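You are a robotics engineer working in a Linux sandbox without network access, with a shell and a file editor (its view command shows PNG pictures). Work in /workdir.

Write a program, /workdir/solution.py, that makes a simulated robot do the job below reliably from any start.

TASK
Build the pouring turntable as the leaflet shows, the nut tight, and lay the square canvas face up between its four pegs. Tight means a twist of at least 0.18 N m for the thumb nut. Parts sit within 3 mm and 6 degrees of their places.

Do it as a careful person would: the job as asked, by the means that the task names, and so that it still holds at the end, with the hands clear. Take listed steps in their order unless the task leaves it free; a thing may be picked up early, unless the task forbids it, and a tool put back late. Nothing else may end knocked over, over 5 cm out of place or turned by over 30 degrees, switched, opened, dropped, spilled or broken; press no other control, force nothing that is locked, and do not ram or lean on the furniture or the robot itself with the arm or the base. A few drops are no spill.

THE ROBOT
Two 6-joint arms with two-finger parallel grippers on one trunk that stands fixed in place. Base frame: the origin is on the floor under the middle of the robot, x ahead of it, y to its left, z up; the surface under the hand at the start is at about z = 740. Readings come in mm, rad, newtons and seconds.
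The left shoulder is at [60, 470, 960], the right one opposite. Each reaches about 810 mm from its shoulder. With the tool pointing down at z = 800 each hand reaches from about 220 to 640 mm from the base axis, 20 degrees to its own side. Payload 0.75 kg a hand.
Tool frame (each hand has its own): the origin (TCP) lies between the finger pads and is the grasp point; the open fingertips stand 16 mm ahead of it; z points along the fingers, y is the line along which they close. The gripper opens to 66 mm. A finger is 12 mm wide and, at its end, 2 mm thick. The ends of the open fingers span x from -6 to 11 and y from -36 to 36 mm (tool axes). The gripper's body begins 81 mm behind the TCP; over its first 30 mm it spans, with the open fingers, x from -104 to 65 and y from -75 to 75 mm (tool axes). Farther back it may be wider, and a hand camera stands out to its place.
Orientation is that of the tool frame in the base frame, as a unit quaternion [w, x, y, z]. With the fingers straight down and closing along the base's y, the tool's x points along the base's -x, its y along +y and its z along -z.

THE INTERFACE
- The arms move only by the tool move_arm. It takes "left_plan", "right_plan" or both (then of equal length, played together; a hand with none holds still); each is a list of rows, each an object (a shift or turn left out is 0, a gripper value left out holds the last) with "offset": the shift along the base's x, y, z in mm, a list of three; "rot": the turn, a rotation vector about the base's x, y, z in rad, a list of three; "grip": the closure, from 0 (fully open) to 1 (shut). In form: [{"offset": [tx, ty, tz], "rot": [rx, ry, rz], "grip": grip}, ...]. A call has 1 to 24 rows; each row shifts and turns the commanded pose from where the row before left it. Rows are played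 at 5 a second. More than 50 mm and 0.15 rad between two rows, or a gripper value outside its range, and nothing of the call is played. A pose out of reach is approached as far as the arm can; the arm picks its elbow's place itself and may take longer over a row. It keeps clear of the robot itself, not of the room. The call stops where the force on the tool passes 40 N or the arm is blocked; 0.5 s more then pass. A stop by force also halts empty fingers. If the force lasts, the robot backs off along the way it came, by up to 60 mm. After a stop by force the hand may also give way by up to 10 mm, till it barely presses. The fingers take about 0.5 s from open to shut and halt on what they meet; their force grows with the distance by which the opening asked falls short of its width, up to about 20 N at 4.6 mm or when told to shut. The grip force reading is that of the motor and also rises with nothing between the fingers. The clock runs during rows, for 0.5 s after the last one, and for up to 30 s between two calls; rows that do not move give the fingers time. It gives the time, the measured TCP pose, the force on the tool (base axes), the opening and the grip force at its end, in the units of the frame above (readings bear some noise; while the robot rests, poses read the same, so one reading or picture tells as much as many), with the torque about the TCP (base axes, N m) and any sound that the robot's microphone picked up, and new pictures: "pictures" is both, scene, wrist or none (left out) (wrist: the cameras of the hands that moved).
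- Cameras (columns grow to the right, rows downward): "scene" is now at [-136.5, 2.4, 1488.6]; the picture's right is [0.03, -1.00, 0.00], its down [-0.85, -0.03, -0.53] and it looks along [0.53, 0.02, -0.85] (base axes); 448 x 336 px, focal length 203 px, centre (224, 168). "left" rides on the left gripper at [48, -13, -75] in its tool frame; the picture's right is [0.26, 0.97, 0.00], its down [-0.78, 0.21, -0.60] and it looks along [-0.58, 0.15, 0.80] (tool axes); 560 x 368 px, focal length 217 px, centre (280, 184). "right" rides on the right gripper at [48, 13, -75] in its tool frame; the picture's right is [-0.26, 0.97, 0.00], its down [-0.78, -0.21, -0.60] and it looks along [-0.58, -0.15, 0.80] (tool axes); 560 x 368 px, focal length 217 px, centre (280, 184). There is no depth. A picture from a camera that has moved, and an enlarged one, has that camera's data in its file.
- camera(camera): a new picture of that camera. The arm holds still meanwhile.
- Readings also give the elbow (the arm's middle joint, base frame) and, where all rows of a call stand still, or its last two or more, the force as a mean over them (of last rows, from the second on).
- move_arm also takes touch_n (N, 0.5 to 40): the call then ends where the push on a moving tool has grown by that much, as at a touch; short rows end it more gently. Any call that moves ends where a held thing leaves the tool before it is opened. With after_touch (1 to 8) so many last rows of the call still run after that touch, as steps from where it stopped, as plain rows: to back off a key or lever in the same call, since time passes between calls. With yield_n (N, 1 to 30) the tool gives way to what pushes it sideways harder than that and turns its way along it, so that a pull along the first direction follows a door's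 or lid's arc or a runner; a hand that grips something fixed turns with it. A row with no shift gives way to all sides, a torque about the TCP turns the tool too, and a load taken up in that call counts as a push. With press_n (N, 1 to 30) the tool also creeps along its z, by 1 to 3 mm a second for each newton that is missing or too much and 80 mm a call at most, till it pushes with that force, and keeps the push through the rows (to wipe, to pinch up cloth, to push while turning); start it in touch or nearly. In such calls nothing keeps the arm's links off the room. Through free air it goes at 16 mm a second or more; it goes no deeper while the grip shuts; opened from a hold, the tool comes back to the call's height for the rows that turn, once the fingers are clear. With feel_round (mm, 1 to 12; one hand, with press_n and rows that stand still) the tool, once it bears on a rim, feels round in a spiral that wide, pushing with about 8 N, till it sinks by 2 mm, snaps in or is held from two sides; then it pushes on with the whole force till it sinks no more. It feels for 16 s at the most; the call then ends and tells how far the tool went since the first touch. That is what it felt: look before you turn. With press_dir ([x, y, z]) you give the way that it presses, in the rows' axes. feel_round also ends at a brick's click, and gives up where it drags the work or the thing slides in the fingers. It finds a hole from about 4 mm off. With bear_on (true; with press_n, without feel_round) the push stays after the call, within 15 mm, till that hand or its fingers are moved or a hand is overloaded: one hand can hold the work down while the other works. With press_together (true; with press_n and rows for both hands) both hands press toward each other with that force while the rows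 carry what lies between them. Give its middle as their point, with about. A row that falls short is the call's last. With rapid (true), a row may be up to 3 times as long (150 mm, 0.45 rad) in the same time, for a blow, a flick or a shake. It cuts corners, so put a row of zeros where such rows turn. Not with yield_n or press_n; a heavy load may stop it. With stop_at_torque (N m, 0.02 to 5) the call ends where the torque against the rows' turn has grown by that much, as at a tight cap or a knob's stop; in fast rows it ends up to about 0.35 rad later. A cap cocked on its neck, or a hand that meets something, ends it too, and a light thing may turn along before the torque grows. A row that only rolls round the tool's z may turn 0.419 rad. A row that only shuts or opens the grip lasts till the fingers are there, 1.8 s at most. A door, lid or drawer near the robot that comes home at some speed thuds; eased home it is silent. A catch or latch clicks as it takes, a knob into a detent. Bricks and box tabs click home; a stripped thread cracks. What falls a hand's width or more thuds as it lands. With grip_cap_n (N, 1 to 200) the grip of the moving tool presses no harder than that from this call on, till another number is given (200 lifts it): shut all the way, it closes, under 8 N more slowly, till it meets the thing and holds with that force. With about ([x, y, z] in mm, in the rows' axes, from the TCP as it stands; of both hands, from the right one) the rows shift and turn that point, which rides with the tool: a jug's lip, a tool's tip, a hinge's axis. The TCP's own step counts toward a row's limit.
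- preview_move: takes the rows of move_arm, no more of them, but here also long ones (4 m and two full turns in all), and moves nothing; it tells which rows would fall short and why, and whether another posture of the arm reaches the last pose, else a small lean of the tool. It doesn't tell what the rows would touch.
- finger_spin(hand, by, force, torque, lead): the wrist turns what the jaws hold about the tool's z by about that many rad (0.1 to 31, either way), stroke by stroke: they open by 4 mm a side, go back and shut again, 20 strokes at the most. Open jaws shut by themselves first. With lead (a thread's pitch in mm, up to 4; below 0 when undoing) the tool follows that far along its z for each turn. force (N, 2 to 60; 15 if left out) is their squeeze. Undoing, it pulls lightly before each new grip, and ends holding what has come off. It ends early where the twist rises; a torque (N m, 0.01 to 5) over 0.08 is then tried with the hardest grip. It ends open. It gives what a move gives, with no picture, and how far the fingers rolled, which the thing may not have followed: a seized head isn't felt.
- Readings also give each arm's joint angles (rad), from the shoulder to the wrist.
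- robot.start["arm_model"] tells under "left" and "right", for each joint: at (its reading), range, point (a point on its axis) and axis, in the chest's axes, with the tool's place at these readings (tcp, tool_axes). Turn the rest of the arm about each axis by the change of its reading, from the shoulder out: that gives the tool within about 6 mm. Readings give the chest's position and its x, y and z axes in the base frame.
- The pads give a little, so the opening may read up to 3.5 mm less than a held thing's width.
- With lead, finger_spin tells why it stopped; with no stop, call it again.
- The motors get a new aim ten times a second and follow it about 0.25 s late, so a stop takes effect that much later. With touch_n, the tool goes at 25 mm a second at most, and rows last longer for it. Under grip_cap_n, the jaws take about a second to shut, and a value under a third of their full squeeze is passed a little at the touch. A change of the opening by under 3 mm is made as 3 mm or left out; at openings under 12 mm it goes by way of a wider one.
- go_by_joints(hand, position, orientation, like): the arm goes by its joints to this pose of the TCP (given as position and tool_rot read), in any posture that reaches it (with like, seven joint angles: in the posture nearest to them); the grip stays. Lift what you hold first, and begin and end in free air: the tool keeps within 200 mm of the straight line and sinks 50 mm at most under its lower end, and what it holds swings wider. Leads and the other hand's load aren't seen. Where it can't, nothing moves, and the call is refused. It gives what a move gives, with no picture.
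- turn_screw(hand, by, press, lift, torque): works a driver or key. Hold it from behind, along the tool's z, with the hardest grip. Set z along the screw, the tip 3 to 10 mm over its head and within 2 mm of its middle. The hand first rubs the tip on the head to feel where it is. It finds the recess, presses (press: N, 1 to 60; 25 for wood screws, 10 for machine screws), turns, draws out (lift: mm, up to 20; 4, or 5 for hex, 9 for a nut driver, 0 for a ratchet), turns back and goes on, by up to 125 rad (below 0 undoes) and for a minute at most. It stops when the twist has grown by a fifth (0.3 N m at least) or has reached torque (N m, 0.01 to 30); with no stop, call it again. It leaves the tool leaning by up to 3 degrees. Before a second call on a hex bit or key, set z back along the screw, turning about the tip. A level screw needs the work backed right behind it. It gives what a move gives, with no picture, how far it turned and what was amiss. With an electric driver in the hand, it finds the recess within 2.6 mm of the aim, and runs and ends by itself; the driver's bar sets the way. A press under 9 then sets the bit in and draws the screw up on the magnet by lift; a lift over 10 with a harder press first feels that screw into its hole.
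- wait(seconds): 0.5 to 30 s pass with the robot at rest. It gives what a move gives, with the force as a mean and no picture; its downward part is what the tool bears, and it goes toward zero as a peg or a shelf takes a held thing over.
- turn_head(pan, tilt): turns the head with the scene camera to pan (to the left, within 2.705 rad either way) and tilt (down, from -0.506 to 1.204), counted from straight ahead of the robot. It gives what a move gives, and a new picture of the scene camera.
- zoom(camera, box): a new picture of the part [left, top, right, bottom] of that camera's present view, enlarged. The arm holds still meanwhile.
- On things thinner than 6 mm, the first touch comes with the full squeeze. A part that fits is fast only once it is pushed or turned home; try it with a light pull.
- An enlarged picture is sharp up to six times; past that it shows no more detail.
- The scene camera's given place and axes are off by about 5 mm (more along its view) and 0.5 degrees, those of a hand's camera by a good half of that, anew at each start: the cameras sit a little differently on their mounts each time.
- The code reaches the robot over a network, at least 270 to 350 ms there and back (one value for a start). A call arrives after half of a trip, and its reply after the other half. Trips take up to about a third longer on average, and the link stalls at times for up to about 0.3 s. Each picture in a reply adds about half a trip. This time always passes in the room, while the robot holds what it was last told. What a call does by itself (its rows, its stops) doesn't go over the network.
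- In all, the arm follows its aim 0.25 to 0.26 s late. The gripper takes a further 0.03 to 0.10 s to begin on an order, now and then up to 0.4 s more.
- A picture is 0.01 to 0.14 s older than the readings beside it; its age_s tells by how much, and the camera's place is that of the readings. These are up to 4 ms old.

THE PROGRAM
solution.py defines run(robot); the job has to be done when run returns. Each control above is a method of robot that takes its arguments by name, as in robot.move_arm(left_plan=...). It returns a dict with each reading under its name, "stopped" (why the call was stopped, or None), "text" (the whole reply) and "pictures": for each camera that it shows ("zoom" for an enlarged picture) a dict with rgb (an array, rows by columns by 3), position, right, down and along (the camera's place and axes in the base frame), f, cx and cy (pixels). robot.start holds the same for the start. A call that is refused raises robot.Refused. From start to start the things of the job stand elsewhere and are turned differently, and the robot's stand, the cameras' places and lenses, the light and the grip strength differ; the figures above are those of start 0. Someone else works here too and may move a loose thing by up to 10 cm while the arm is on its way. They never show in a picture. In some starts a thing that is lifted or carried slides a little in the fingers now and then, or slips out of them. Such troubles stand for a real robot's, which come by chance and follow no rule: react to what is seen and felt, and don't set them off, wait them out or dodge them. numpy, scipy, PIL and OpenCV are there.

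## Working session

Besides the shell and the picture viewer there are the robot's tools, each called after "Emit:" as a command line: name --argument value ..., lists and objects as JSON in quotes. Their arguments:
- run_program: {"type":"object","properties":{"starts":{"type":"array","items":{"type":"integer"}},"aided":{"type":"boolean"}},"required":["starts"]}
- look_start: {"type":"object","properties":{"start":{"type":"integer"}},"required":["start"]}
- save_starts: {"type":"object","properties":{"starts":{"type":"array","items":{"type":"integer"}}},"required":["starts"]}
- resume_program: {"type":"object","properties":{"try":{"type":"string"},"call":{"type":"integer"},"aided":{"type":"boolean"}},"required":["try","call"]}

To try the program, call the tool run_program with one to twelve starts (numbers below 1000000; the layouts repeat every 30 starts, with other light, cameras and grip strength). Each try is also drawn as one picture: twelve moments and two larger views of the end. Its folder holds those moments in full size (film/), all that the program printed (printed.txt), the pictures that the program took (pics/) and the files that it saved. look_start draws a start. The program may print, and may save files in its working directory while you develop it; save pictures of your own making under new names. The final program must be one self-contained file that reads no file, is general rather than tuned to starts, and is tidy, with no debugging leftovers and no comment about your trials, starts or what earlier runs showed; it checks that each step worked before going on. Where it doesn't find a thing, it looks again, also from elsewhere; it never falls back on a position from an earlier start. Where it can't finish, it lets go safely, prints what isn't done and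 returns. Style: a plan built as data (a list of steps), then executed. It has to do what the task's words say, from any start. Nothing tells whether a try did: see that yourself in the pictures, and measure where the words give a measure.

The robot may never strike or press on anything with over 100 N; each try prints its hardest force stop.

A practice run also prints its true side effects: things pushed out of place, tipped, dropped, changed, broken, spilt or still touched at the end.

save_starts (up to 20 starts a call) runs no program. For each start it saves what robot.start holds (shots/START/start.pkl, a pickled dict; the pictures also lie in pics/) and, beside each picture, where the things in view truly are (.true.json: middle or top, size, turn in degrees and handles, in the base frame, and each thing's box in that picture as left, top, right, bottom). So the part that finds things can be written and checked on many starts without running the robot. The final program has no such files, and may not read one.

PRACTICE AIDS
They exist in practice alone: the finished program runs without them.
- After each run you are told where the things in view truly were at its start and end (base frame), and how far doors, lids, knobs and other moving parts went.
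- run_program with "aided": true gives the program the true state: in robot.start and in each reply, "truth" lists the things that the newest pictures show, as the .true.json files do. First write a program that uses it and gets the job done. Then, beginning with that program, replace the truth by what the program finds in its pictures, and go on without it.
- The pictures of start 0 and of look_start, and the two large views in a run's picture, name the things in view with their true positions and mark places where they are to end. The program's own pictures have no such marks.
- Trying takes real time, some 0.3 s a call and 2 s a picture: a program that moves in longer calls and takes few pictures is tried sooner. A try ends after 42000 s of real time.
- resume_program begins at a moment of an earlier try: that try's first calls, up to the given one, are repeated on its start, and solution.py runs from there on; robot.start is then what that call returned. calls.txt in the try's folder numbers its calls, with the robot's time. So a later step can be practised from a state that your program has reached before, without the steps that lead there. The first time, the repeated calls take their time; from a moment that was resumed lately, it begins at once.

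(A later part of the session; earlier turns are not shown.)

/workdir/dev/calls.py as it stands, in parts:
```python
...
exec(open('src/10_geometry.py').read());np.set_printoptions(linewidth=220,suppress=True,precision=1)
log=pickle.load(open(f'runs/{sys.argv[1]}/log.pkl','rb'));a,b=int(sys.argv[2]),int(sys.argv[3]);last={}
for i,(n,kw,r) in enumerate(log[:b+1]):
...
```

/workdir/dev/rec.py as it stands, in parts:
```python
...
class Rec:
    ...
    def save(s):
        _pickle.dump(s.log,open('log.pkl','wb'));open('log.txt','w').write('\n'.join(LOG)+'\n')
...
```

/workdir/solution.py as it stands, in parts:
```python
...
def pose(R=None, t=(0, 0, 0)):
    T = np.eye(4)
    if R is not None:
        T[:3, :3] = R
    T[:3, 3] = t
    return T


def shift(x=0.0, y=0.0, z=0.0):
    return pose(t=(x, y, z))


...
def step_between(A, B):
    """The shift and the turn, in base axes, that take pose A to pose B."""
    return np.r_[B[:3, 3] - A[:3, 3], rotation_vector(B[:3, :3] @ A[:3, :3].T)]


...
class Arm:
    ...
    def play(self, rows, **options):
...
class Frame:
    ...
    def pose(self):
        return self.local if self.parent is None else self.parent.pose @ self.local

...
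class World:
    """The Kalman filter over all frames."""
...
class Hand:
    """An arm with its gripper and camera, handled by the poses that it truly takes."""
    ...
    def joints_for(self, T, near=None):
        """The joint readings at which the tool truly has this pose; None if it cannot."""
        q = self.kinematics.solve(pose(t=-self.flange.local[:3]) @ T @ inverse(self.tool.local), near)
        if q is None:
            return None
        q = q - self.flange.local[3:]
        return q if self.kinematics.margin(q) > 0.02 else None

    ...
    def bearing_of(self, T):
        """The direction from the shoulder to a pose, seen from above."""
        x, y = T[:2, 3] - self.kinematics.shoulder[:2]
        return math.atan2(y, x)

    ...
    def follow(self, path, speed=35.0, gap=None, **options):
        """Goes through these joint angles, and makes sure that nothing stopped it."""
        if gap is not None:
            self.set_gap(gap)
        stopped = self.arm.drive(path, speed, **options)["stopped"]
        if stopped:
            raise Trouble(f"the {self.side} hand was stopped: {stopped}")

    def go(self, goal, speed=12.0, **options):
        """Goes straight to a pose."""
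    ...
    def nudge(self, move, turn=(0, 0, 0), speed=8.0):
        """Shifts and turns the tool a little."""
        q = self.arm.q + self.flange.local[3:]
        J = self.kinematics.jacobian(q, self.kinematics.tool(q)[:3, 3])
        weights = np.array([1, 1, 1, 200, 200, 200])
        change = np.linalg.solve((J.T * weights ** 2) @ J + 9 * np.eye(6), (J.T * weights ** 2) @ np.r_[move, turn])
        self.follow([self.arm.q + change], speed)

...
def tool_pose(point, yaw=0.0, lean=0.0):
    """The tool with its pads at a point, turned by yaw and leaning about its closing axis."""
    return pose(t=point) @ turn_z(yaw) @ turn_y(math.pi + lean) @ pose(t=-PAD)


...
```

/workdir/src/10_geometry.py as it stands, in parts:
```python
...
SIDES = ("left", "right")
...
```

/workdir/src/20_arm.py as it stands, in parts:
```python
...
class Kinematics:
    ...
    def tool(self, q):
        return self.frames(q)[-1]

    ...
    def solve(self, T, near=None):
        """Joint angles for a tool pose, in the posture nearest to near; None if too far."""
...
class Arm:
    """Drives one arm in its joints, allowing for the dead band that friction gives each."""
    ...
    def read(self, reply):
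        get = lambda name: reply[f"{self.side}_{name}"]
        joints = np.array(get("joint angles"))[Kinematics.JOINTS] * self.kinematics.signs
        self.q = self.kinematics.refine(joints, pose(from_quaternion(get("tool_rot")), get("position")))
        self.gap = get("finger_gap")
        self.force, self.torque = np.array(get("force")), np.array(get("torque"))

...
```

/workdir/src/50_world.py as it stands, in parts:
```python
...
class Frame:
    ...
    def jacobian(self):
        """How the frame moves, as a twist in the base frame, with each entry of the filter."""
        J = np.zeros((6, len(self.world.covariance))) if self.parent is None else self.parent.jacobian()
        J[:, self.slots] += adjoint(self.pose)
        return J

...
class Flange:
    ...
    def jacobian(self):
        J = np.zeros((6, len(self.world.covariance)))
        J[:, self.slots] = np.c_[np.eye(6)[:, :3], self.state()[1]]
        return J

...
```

View /workdir/pics/m.png

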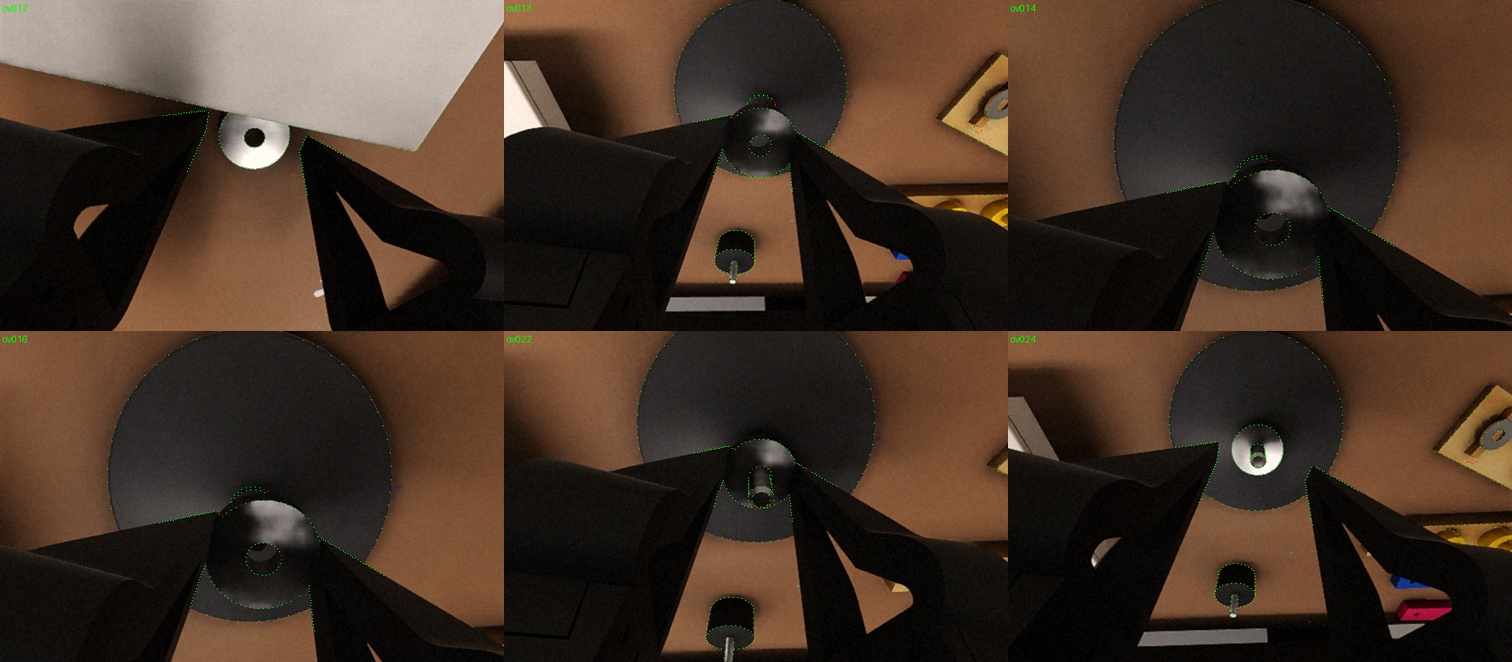

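```bash
cd /workdir; cat > dev/t12.py <<'E'
import sys,pickle
for f in ('10_geometry','20_arm'): exec(open(f'src/{f}.py').read())
np.set_printoptions(linewidth=220,suppress=True,precision=2)
def load(run):
    log=pickle.load(open(f'runs/{run}/log.pkl','rb'))
    class Rb: start=log[0][2]
    A={h:Arm(Rb,h) for h in SIDES};D={h:[] for h in SIDES};tau={h:np.zeros(6) for h in SIDES}
    for i,(n,kw,r) in enumerate(log[1:],1):
        for h in SIDES:
            if h+'_plan' not in kw: continue
            a=A[h];q0=a.q;a.read(r);J=a.kinematics.jacobian(a.q,a.kinematics.tool(a.q)[:3,3])
            t=-J.T@np.r_[a.force/1000,a.torque]
            c=np.sum([np.r_[x.get('offset',[0]*3),x.get('rot',[0]*3)] for x in kw[h+'_plan']],0)
            D[h].append((i,a.q-q0,t,tau[h],np.linalg.solve(J,c),a.q,c));tau[h]=t
    return D
if __name__=='__main__':
  for run in sys.argv[1:]:
    D=load(run)
    for h in SIDES:
        d=D[h];dq=np.array([x[1] for x in d]);t=np.array([x[2] for x in d]);t0=np.array([x[3] for x in d]);c=np.array([x[4] for x in d])
        small=np.abs(dq).max(1)<.04
        if small.sum()<12: continue
        print(run,h,small.sum())
        for j in range(6):
            p=small&(dq[:,j]>.003);m=small&(dq[:,j]<-.003)
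            y=(c-dq)[small,j]*1e3;x=(t-t0)[small,j];k=x@y/(x@x)
            print('  j%d  +: %.2f sd %.2f n%d  -: %.2f sd %.2f n%d   compliance %.1f mrad/Nm resid %.1f of %.1f'%(j,np.median(t[p,j]) if p.any() else 0,t[p,j].std() if p.any() else 0,p.sum(),np.median(t[m,j]) if m.any() else 0,t[m,j].std() if m.any() else 0,m.sum(),k,(y-k*x).std(),y.std()))
E
python3 dev/t12.py 020_start13 019_start1 018_start1 015_start0 015_start1
```

```text
020_start13 left 87
  j0  +: 0.15 sd 0.15 n4  -: -0.41 sd 0.16 n5   compliance 3.1 mrad/Nm resid 3.3 of 3.6
  j1  +: 0.03 sd 1.20 n29  -: -0.43 sd 1.48 n13   compliance 3.2 mrad/Nm resid 10.9 of 12.3
  j2  +: 1.72 sd 1.21 n32  -: -2.30 sd 1.40 n26   compliance 2.9 mrad/Nm resid 5.9 of 10.0
  j3  +: -0.05 sd 0.16 n8  -: 0.03 sd 0.12 n8   compliance 1.7 mrad/Nm resid 2.3 of 2.3
  j4  +: -1.02 sd 1.18 n19  -: 0.63 sd 1.49 n40   compliance -0.5 mrad/Nm resid 5.9 of 5.9
  j5  +: 0.06 sd 0.05 n13  -: -0.09 sd 0.06 n11   compliance 7.5 mrad/Nm resid 3.0 of 3.1
019_start1 left 40
  j0  +: 0.41 sd 0.00 n1  -: -0.40 sd 0.04 n2   compliance 2.6 mrad/Nm resid 2.6 of 2.8
  j1  +: -0.21 sd 1.22 n12  -: -0.02 sd 0.00 n1   compliance -0.2 mrad/Nm resid 11.0 of 11.0
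  j2  +: 2.46 sd 1.12 n15  -: -2.87 sd 1.11 n8   compliance 2.9 mrad/Nm resid 6.6 of 10.6
  j3  +: -0.03 sd 0.13 n4  -: -0.02 sd 0.08 n3   compliance -0.6 mrad/Nm resid 2.2 of 2.2
  j4  +: -1.54 sd 1.41 n8  -: 0.58 sd 1.80 n21   compliance -0.9 mrad/Nm resid 5.7 of 5.9
  j5  +: 0.03 sd 0.05 n2  -: -0.05 sd 0.05 n3   compliance 18.9 mrad/Nm resid 2.7 of 3.0
019_start1 right 33
  j0  +: -0.02 sd 0.25 n4  -: -0.72 sd 0.00 n1   compliance -0.5 mrad/Nm resid 3.0 of 3.0
  j1  +: 1.51 sd 0.91 n15  -: 0.00 sd 0.00 n0   compliance 6.1 mrad/Nm resid 8.7 of 10.3
  j2  +: 1.29 sd 1.14 n7  -: -2.54 sd 0.71 n8   compliance 3.9 mrad/Nm resid 4.6 of 8.1
  j3  +: -0.07 sd 0.09 n6  -: 0.04 sd 0.04 n7   compliance 6.0 mrad/Nm resid 5.1 of 5.1
  j4  +: -1.28 sd 0.56 n10  -: 0.36 sd 0.66 n15   compliance -1.3 mrad/Nm resid 4.2 of 4.4
  j5  +: 0.03 sd 0.03 n7  -: 0.01 sd 0.03 n6   compliance 53.2 mrad/Nm resid 5.5 of 6.0
018_start1 right 47
  j0  +: -0.37 sd 0.27 n3  -: -0.45 sd 0.08 n2   compliance 2.7 mrad/Nm resid 3.2 of 3.5
  j1  +: 1.55 sd 1.62 n26  -: -1.90 sd 0.64 n2   compliance 3.5 mrad/Nm resid 7.3 of 8.9
  j2  +: 1.37 sd 0.90 n12  -: -2.33 sd 0.46 n7   compliance 3.6 mrad/Nm resid 2.8 of 8.2
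  j3  +: -0.03 sd 0.09 n8  -: 0.02 sd 0.02 n4   compliance 3.7 mrad/Nm resid 3.9 of 3.9
  j4  +: -0.63 sd 1.02 n9  -: 0.45 sd 0.71 n31   compliance -1.4 mrad/Nm resid 4.2 of 4.5
  j5  +: 0.01 sd 0.04 n8  -: -0.02 sd 0.02 n9   compliance -9.2 mrad/Nm resid 4.8 of 4.9
015_start0 right 104
  j0  +: 0.31 sd 0.14 n3  -: -0.45 sd 0.00 n1   compliance 1.7 mrad/Nm resid 2.2 of 2.3
  j1  +: 1.35 sd 1.10 n38  -: 0.65 sd 0.30 n3   compliance 0.3 mrad/Nm resid 2.2 of 2.2
  j2  +: 1.69 sd 0.99 n67  -: -3.88 sd 0.43 n3   compliance 2.0 mrad/Nm resid 3.4 of 3.8
  j3  +: 0.00 sd 0.00 n0  -: 0.16 sd 0.00 n1   compliance -0.3 mrad/Nm resid 0.9 of 0.9
  j4  +: 0.00 sd 0.00 n0  -: 0.38 sd 0.98 n101   compliance 0.1 mrad/Nm resid 2.2 of 2.2
  j5  +: 0.07 sd 0.03 n6  -: -0.13 sd 0.00 n1   compliance 35.1 mrad/Nm resid 1.7 of 2.4
015_start1 right 104
  j0  +: 0.37 sd 0.00 n1  -: 0.00 sd 0.00 n0   compliance 2.7 mrad/Nm resid 2.0 of 2.2
  j1  +: 1.32 sd 1.05 n52  -: 0.00 sd 0.00 n0   compliance 0.2 mrad/Nm resid 2.1 of 2.1
  j2  +: 1.15 sd 0.68 n54  -: -3.35 sd 0.38 n4   compliance 2.4 mrad/Nm resid 3.0 of 3.9
  j3  +: 0.00 sd 0.00 n0  -: 0.00 sd 0.00 n0   compliance -1.9 mrad/Nm resid 0.9 of 0.9
  j4  +: 0.00 sd 0.00 n0  -: 0.12 sd 0.72 n97   compliance 0.0 mrad/Nm resid 2.1 of 2.1
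  j5  +: 0.05 sd 0.00 n2  -: -0.03 sd 0.03 n4   compliance 30.8 mrad/Nm resid 1.7 of 2.1
```

```bash
cd /workdir; cat > dev/t13.py <<'E'
src=open('dev/t12.py').read();exec(src[:src.index("def load")])
log=pickle.load(open(f'runs/{sys.argv[1]}/log.pkl','rb'));h=sys.argv[2]
class Rb: start=log[0][2]
a=Arm(Rb,h)
for i,(n,kw,r) in enumerate(log[1:],1):
    if h+'_plan' not in kw: continue
    q0=a.q;a.read(r)
    if not int(sys.argv[3])<=i<=int(sys.argv[4]): continue
    J=a.kinematics.jacobian(a.q,a.kinematics.tool(a.q)[:3,3])
    c=np.sum([np.r_[x.get('offset',[0]*3),x.get('rot',[0]*3)] for x in kw[h+'_plan']],0)
    print(i,'cq',(np.linalg.solve(J,c)*1e3).round().astype(int),'dq',((a.q-q0)*1e3).round().astype(int),'tF',(-J[:3].T@a.force/1000)[:5].round(1),'tT',(-J[3:].T@a.torque).round(2))
E
python3 dev/t13.py 020_start13 left 60 96
```

```text
60 cq [  1   0  12   0 -11   0] dq [-1  0  7  2 -5 -2] tF [ 0.1  0.4  3.5 -0.1  2.6] tT [-0.06 -0.14 -0.14  0.11 -0.14  0.06]
61 cq [  0  23 -14   0  -1   0] dq [  0   0   1   0 -12   1] tF [-0.1 -0.4 -0.9 -0.  -0.5] tT [-0.06  0.09  0.09  0.02  0.09  0.07]
62 cq [ 0 -2 23  0 -7 -1] dq [ 0  0 13  0  0  3] tF [0.2 1.2 1.8 0.  0.9] tT [-0.09 -0.11 -0.11  0.02 -0.11  0.08]
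63 cq [  0   7 -27  -1  11   1] dq [ 0  0 -9  5  9  0] tF [-0.2 -1.3 -3.3  0.1 -2.1] tT [ 0.09 -0.03 -0.03 -0.02 -0.02 -0.09]
64 cq [ -2   6 -10   0   4  -1] dq [ -1   5 -12   0   3  -2] tF [-0.6 -1.1 -3.7 -0.1 -2.5] tT [ 0.1   0.11  0.11 -0.01  0.12 -0.09]
65 cq [-1  2 17  0 -7 -1] dq [-1  1  6 -5 -9 -1] tF [-0.2  1.5  1.3 -0.1  0.4] tT [-0.02 -0.05 -0.05 -0.01 -0.05  0.01]
66 cq [ 9  3  5  0 -7  1] dq [ 1  2  4 -1 -3  3] tF [0.4 2.2 1.8 0.1 0.5] tT [-0.12 -0.12 -0.12  0.01 -0.13  0.1 ]
67 cq [ 0  5 -1  0 -4  0] dq [ 1  3  0  1 -3 -1] tF [0.4 2.3 1.5 0.  0.3] tT [-0.11 -0.17 -0.17  0.02 -0.18  0.09]
68 cq [ 0  5  0  0 -5  0] dq [0 0 0 0 0 0] tF [0.6 3.9 2.1 0.1 0.1] tT [-0.1  -0.2  -0.2   0.02 -0.21  0.08]
69 cq [ 0  5  0  0 -5 -1] dq [0 0 0 0 0 0] tF [ 0.2  5.2  1.7 -0.  -0.7] tT [-0.1  -0.33 -0.33  0.11 -0.34  0.08]
70 cq [  0 -43 -20  -1  30   3] dq [ 1  0 -7 -3 14  5] tF [ 0.6 -2.9 -1.8  0.3 -0.3] tT [-0.07  0.11  0.11 -0.01  0.1   0.07]
71 cq [-7 -7 -9 -1 16  0] dq [  0  -4 -13  -1  19   0] tF [ 0.1 -2.8 -1.5  0.1 -0.1] tT [ 0.06  0.11  0.11 -0.04  0.11 -0.05]
72 cq [-1 -2  1  0  2 -1] dq [ 0  0 -2  0  2  0] tF [-0.2 -2.6 -1.2  0.   0. ] tT [ 0.1   0.1   0.1  -0.04  0.11 -0.09]
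75 cq [  0  -2  25   1 -15  -1] dq [  0  -7  15   0 -17  -3] tF [0.7 0.4 3.7 0.1 2.8] tT [ 0.07 -0.11 -0.11 -0.04 -0.1  -0.08]
76 cq [-1 17 11  0 -6 -1] dq [-1  0  9  5 -2  1] tF [-0.5  1.1  1.6 -0.2  0.8] tT [ 0.07 -0.02 -0.02  0.02 -0.01 -0.07]
77 cq [ -1   9 -20   0   5   0] dq [ -1   2 -10  -1  11   0] tF [-0.6 -1.4 -3.9 -0.1 -2.5] tT [ 0.07  0.13  0.13 -0.04  0.13 -0.06]
78 cq [ 0  9 -7  0 -1  0] dq [ 0  9 -9  0  1  0] tF [-0.8 -1.1 -3.4 -0.1 -2.3] tT [ 0.09  0.02  0.02 -0.08  0.03 -0.09]
79 cq [-1  6 -1  0 -4 -1] dq [-1  9 -6  0 -5 -1] tF [-0.7 -0.4 -2.2 -0.1 -1.6] tT [ 0.09 -0.11 -0.11 -0.04 -0.1  -0.1 ]
80 cq [ 1  0 15  0 -8  0] dq [  0   0   5   0 -13  -3] tF [-0.1  1.3  1.1 -0.1  0.3] tT [ 0.1   0.05  0.05 -0.03  0.06 -0.09]
81 cq [  7 -21  13   0 -11   0] dq [  0  -5  12   0 -14   0] tF [0.5 1.6 4.  0.  2.6] tT [ 0.   -0.13 -0.13 -0.03 -0.13 -0.02]
82 cq [  1  -1  11   0 -10   0] dq [  0  -6  13   1 -14   0] tF [ 0.2  2.   4.4 -0.1  2.7] tT [-0.05 -0.11 -0.11  0.05 -0.11  0.05]
83 cq [  0 -27 -21  -1  27   3] dq [  0 -12  -6  -2  32   3] tF [ 0.4 -3.  -1.8  0.2 -0.2] tT [-0.05  0.1   0.1  -0.    0.09  0.05]
84 cq [ 1 25 -7  0  4  2] dq [ 1 -1 -2 -1 -7 -1] tF [0.3 0.8 1.4 0.  0.8] tT [-0.06 -0.11 -0.11 -0.02 -0.11  0.04]
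85 cq [  1 -24  20   0  -4   1] dq [ 0  1 -1  1 10  0] tF [ 0.7 -0.7  2.1  0.2  2. ] tT [-0.1   0.11  0.11  0.01  0.1   0.1 ]
88 cq [  2  25   8   0 -12   1] dq [  1  -1  30   0 -27   1] tF [ 0.1  0.4  1.7 -0.   1.2] tT [-0.1  -0.12 -0.12  0.03 -0.13  0.09]
89 cq [  0  10 -28  -1  19   2] dq [  1   1 -16   0  20   2] tF [ 0.1 -1.3 -3.6  0.1 -2.4] tT [ 0.04  0.04  0.04 -0.06  0.04 -0.04]
90 cq [ -1  11 -20   0   9   0] dq [  0  15 -26   0  12   0] tF [ 0.3 -1.3 -3.6  0.2 -2.3] tT [ 0.08  0.09  0.09 -0.06  0.1  -0.08]
91 cq [-7  7 10  0 -6 -1] dq [ 0 10 -2  0  2  1] tF [-0.3 -0.8 -2.4 -0.  -1.6] tT [ 0.06  0.07  0.07 -0.01  0.08 -0.05]
92 cq [ -1  14 -20   0  -2  -1] dq [-1  7 -5 -1  0  0] tF [-0.4  1.  -2.1 -0.1 -2.1] tT [ 0.05 -0.18 -0.18 -0.03 -0.17 -0.06]
93 cq [ 0  6 -3  0 -3  0] dq [ 0  8 -1  1 -4  0] tF [-0.4 -0.4 -3.7 -0.  -2.8] tT [ 0.02 -0.18 -0.18 -0.02 -0.17 -0.03]
94 cq [  0  12  16   1 -12  -1] dq [ 0 13 -1  1 -9 -1] tF [-0.4  1.6 -0.1 -0.1 -0.8] tT [ 0.05 -0.22 -0.22 -0.04 -0.21 -0.07]
95 cq [  0  14   1   1 -12  -1] dq [  1  18   1  -1 -15   1] tF [-0.6  0.3 -1.9 -0.1 -1.6] tT [ 0.09 -0.11 -0.11 -0.02 -0.1  -0.1 ]
96 cq [  0  18   0   1 -11  -1] dq [  0  12   3   1 -15  -2] tF [-0.4  2.3  1.  -0.2 -0.1] tT [ 0.07 -0.2  -0.2  -0.02 -0.19 -0.08]
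```

```bash
cd /workdir; sed -i 's/J=a.kinematics.jacobian(a.q,a.kinematics.tool(a.q)\[:3,3\])$/J=a.kinematics.jacobian(a.q,a.kinematics.tool(a.q)[:3,3]);W=a.kinematics.jacobian(a.q,a.kinematics.frames(a.q)[4][:3,3])/; s/t=-J.T@/t=-W.T@/' dev/t12.py; python3 dev/t12.py 020_start13 019_start1 018_start1 015_start0 015_start1
```

```text
020_start13 left 87
  j0  +: 0.11 sd 0.11 n4  -: -0.36 sd 0.17 n5   compliance 3.3 mrad/Nm resid 3.4 of 3.6
  j1  +: 1.08 sd 0.76 n29  -: -2.18 sd 0.79 n13   compliance 6.1 mrad/Nm resid 5.3 of 12.3
  j2  +: 0.83 sd 0.40 n32  -: -1.15 sd 0.47 n26   compliance 5.8 mrad/Nm resid 7.0 of 10.0
  j3  +: -0.00 sd 0.06 n8  -: 0.01 sd 0.03 n8   compliance -3.2 mrad/Nm resid 2.3 of 2.3
  j4  +: 0.10 sd 0.08 n19  -: -0.10 sd 0.08 n40   compliance 10.5 mrad/Nm resid 5.7 of 5.9
  j5  +: 0.06 sd 0.05 n13  -: -0.09 sd 0.06 n11   compliance 7.5 mrad/Nm resid 3.0 of 3.1
019_start1 left 40
  j0  +: 0.39 sd 0.00 n1  -: -0.40 sd 0.09 n2   compliance 2.8 mrad/Nm resid 2.6 of 2.8
  j1  +: 0.96 sd 0.34 n12  -: -0.61 sd 0.00 n1   compliance 8.3 mrad/Nm resid 4.8 of 11.0
  j2  +: 0.56 sd 0.50 n15  -: -1.12 sd 0.13 n8   compliance 7.8 mrad/Nm resid 7.3 of 10.6
  j3  +: 0.04 sd 0.04 n4  -: -0.07 sd 0.03 n3   compliance -3.7 mrad/Nm resid 2.2 of 2.2
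  j4  +: 0.10 sd 0.07 n8  -: -0.10 sd 0.11 n21   compliance 2.1 mrad/Nm resid 5.9 of 5.9
  j5  +: 0.03 sd 0.05 n2  -: -0.05 sd 0.05 n3   compliance 18.9 mrad/Nm resid 2.7 of 3.0
019_start1 right 33
  j0  +: -0.01 sd 0.20 n4  -: -0.58 sd 0.00 n1   compliance -0.6 mrad/Nm resid 3.0 of 3.0
  j1  +: 1.26 sd 0.22 n15  -: 0.00 sd 0.00 n0   compliance 9.2 mrad/Nm resid 3.8 of 10.3
  j2  +: 0.82 sd 0.58 n7  -: -0.93 sd 0.22 n8   compliance 8.2 mrad/Nm resid 5.4 of 8.1
  j3  +: 0.02 sd 0.02 n6  -: 0.01 sd 0.02 n7   compliance -6.4 mrad/Nm resid 5.1 of 5.1
  j4  +: 0.08 sd 0.04 n10  -: -0.09 sd 0.04 n15   compliance 8.0 mrad/Nm resid 4.3 of 4.4
  j5  +: 0.03 sd 0.03 n7  -: 0.01 sd 0.03 n6   compliance 53.2 mrad/Nm resid 5.5 of 6.0
018_start1 right 47
  j0  +: -0.31 sd 0.24 n3  -: -0.42 sd 0.04 n2   compliance 3.0 mrad/Nm resid 3.2 of 3.5
  j1  +: 1.32 sd 1.06 n26  -: -2.65 sd 0.52 n2   compliance 5.7 mrad/Nm resid 4.2 of 8.9
  j2  +: 0.81 sd 0.65 n12  -: -1.18 sd 0.29 n7   compliance 7.2 mrad/Nm resid 3.5 of 8.2
  j3  +: 0.01 sd 0.03 n8  -: 0.00 sd 0.05 n4   compliance 14.2 mrad/Nm resid 3.8 of 3.9
  j4  +: 0.08 sd 0.05 n9  -: -0.11 sd 0.07 n31   compliance 15.6 mrad/Nm resid 4.1 of 4.5
  j5  +: 0.01 sd 0.04 n8  -: -0.02 sd 0.02 n9   compliance -9.2 mrad/Nm resid 4.8 of 4.9
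015_start0 right 104
  j0  +: 0.28 sd 0.15 n3  -: -0.46 sd 0.00 n1   compliance 1.8 mrad/Nm resid 2.2 of 2.3
  j1  +: 1.29 sd 0.35 n38  -: -2.53 sd 0.30 n3   compliance 2.3 mrad/Nm resid 2.0 of 2.2
  j2  +: 0.97 sd 0.24 n67  -: -1.23 sd 0.19 n3   compliance 5.0 mrad/Nm resid 3.3 of 3.8
  j3  +: 0.00 sd 0.00 n0  -: 0.00 sd 0.00 n1   compliance 5.0 mrad/Nm resid 0.9 of 0.9
  j4  +: 0.00 sd 0.00 n0  -: -0.10 sd 0.03 n101   compliance 8.5 mrad/Nm resid 2.2 of 2.2
  j5  +: 0.07 sd 0.03 n6  -: -0.13 sd 0.00 n1   compliance 35.1 mrad/Nm resid 1.7 of 2.4
015_start1 right 104
  j0  +: 0.37 sd 0.00 n1  -: 0.00 sd 0.00 n0   compliance 2.8 mrad/Nm resid 2.0 of 2.2
  j1  +: 1.33 sd 0.27 n52  -: 0.00 sd 0.00 n0   compliance 1.3 mrad/Nm resid 2.0 of 2.1
  j2  +: 0.78 sd 0.29 n54  -: -0.91 sd 0.14 n4   compliance 5.9 mrad/Nm resid 2.9 of 3.9
  j3  +: 0.00 sd 0.00 n0  -: 0.00 sd 0.00 n0   compliance -1.6 mrad/Nm resid 0.9 of 0.9
  j4  +: 0.00 sd 0.00 n0  -: -0.10 sd 0.02 n97   compliance 6.2 mrad/Nm resid 2.1 of 2.1
  j5  +: 0.05 sd 0.00 n2  -: -0.03 sd 0.03 n4   compliance 30.8 mrad/Nm resid 1.7 of 2.1
```

```bash
cd /workdir; cat > dev/ex11.py <<'E'
def run(robot):
    robot=Rec(robot);rng=np.random.default_rng(0)
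    w=World();H={s:Hand(w,robot,s) for s in SIDES}
    for h in H.values(): h.follow([h.joints_for(tool_pose((330,450*h.sign,970)))])
    for side,p,lean in (('left',(465,104),-.2),('right',(523,-56),-.45),('right',(340,-200),0)):
        h=H[side];T=tool_pose((*p,850),h.bearing_of(shift(*p)),lean)
        h.follow([h.joints_for(shift(z=30)@T)])
        for method in ('old','wrist','wrist1','half'):
            E=[];Z=[];A=[]
            for trial in range(6):
                h.go(shift(z=22)@T);h.go(shift(z=10)@T)
                aim=h.tool.pose[:2,3]+rng.normal(0,1.5,2);es=[];R0=h.tool.pose
                for k in range(6):
                    e=np.r_[aim-h.tool.pose[:2,3],0];z0=h.tool.pose[2,3];dz=0 if k in(0,1,5) else 2.5
                    if method=='old': h.nudge(e*.7+[0,0,-dz])
                    else:
                        g={'wrist':.7,'wrist1':1.0,'half':.8}[method]
                        m=e*g;zt=h.tool.pose[:3,2];m=m-[0,0,m@zt/zt[2]]
                        rot=np.cross(zt,m)/200*(2 if method=='half' else 1)
                        h.arm.play([{'offset':(m+[0,0,-dz]).tolist(),'rot':rot.tolist()}])
                    es.append(np.linalg.norm(aim-h.tool.pose[:2,3]));Z.append(h.tool.pose[2,3]-z0+dz)
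                E.append(es);A.append(np.linalg.norm(step_between(R0,h.tool.pose)[3:])*1e3)
            print(side,p,method,np.sqrt(np.mean(np.square(E),0)),'max',np.max(np.array(E)[:,2:]).round(1),'z %.1f'%np.std(Z),'tilt %.0f'%np.mean(A))
        h.follow([h.joints_for(tool_pose((330,450*h.sign,970)))])
    robot.save()
E
cat src/*.py dev/rec.py dev/ex11.py > solution.py
```

```text
(no output)
```

Emit:
run_program --starts '[13]' --aided true

```text
start 13: the program ran to its end; ended at 673 s after 584 calls; force stops 0; side effects: none; picture: runs/021_start13/film.png
truly, at the start (base frame, mm): spindle foot middle [465.0, 104.0, 771.0], turned 169.0 degrees; turntable hub middle [285.0, 132.0, 765.0], turned 19.0 degrees; blue cross arm middle [287.0, -177.0, 747.0], turned -88.0 degrees; pink cross arm middle [204.0, -212.0, 747.0], turned -92.0 degrees; steel washer middle [469.0, -90.0, 757.0], turned -113.0 degrees; canvas peg middle [355.0, -42.0, 763.0], turned -88.0 degrees; canvas peg middle [356.0, -97.0, 763.0], turned -88.0 degrees; canvas peg middle [358.0, -152.0, 763.0], turned -88.0 degrees; canvas peg middle [320.0, -403.0, 759.0], turned -130.0 degrees; square blank canvas middle [422.0, 315.0, 788.0], turned -88.0 degrees; thumb nut middle [435.0, -151.0, 753.0], turned 164.0 degrees; peg block middle [357.0, -124.0, 748.0], turned -88.0 degrees; washer board middle [457.0, -118.0, 748.0], turned -113.0 degrees; canvas stand block middle [422.0, 315.0, 760.0], turned -88.0 degrees; leaflet middle [668.0, 5.0, 873.0], turned -88.0 degrees
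truly, at the end (base frame, mm): spindle foot middle [465.0, 104.0, 771.0], turned 169.0 degrees; turntable hub middle [285.0, 132.0, 765.0], turned 19.0 degrees; blue cross arm middle [287.0, -177.0, 747.0], turned -88.0 degrees; pink cross arm middle [204.0, -212.0, 747.0], turned -92.0 degrees; steel washer middle [469.0, -90.0, 757.0], turned -113.0 degrees; canvas peg middle [355.0, -42.0, 763.0], turned -88.0 degrees; canvas peg middle [356.0, -97.0, 763.0], turned -88.0 degrees; canvas peg middle [358.0, -152.0, 763.0], turned -88.0 degrees; canvas peg middle [320.0, -403.0, 759.0], turned -130.0 degrees; square blank canvas middle [422.0, 315.0, 788.0], turned -88.0 degrees; thumb nut middle [435.0, -151.0, 753.0], turned 164.0 degrees; canvas stand block middle [422.0, 315.0, 760.0], turned -88.0 degrees; peg block middle [357.0, -124.0, 748.0], turned -88.0 degrees; washer board middle [457.0, -118.0, 748.0], turned -113.0 degrees
left (465, 104) old [0.52 0.59 1.97 2.28 2.57 1.61] max 4.3 z 1.3 tilt 11
left (465, 104) wrist [1.2  1.18 1.44 0.94 1.17 1.17] max 3.0 z 1.5 tilt 12
left (465, 104) wrist1 [1.11 0.76 1.2  0.91 1.25 1.  ] max 2.3 z 1.3 tilt 6
left (465, 104) half [1.63 1.52 0.97 0.63 0.84 1.08] max 1.7 z 1.9 tilt 19
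right (523, -56) old [1.58 1.2  1.49 1.28 1.08 0.88] max 2.3 z 1.7 tilt 10
right (523, -56) wrist [1.91 0.61 1.19 1.29 0.52 0.47] max 2.3 z 1.4 tilt 14
right (523, -56) wrist1 [1.21 0.8  0.97 1.03 0.63 0.6 ] max 1.8 z 1.4 tilt 13
right (523, -56) half [0.77 1.17 1.44 1.09 1.46 1.32] max 2.5 z 1.6 tilt 19
right (340, -200) old [1.85 1.29 0.86 0.96 1.57 1.87] max 3.4 z 0.9 tilt 15
right (340, -200) wrist [1.55 1.   0.62 0.98 0.55 0.55] max 1.5 z 0.9 tilt 11
right (340, -200) wrist1 [0.6  0.86 0.94 0.78 0.78 0.76] max 1.4 z 0.8 tilt 13
right (340, -200) half [1.58 1.   1.05 0.69 0.72 0.52] max 1.5 z 1.3 tilt 19
```

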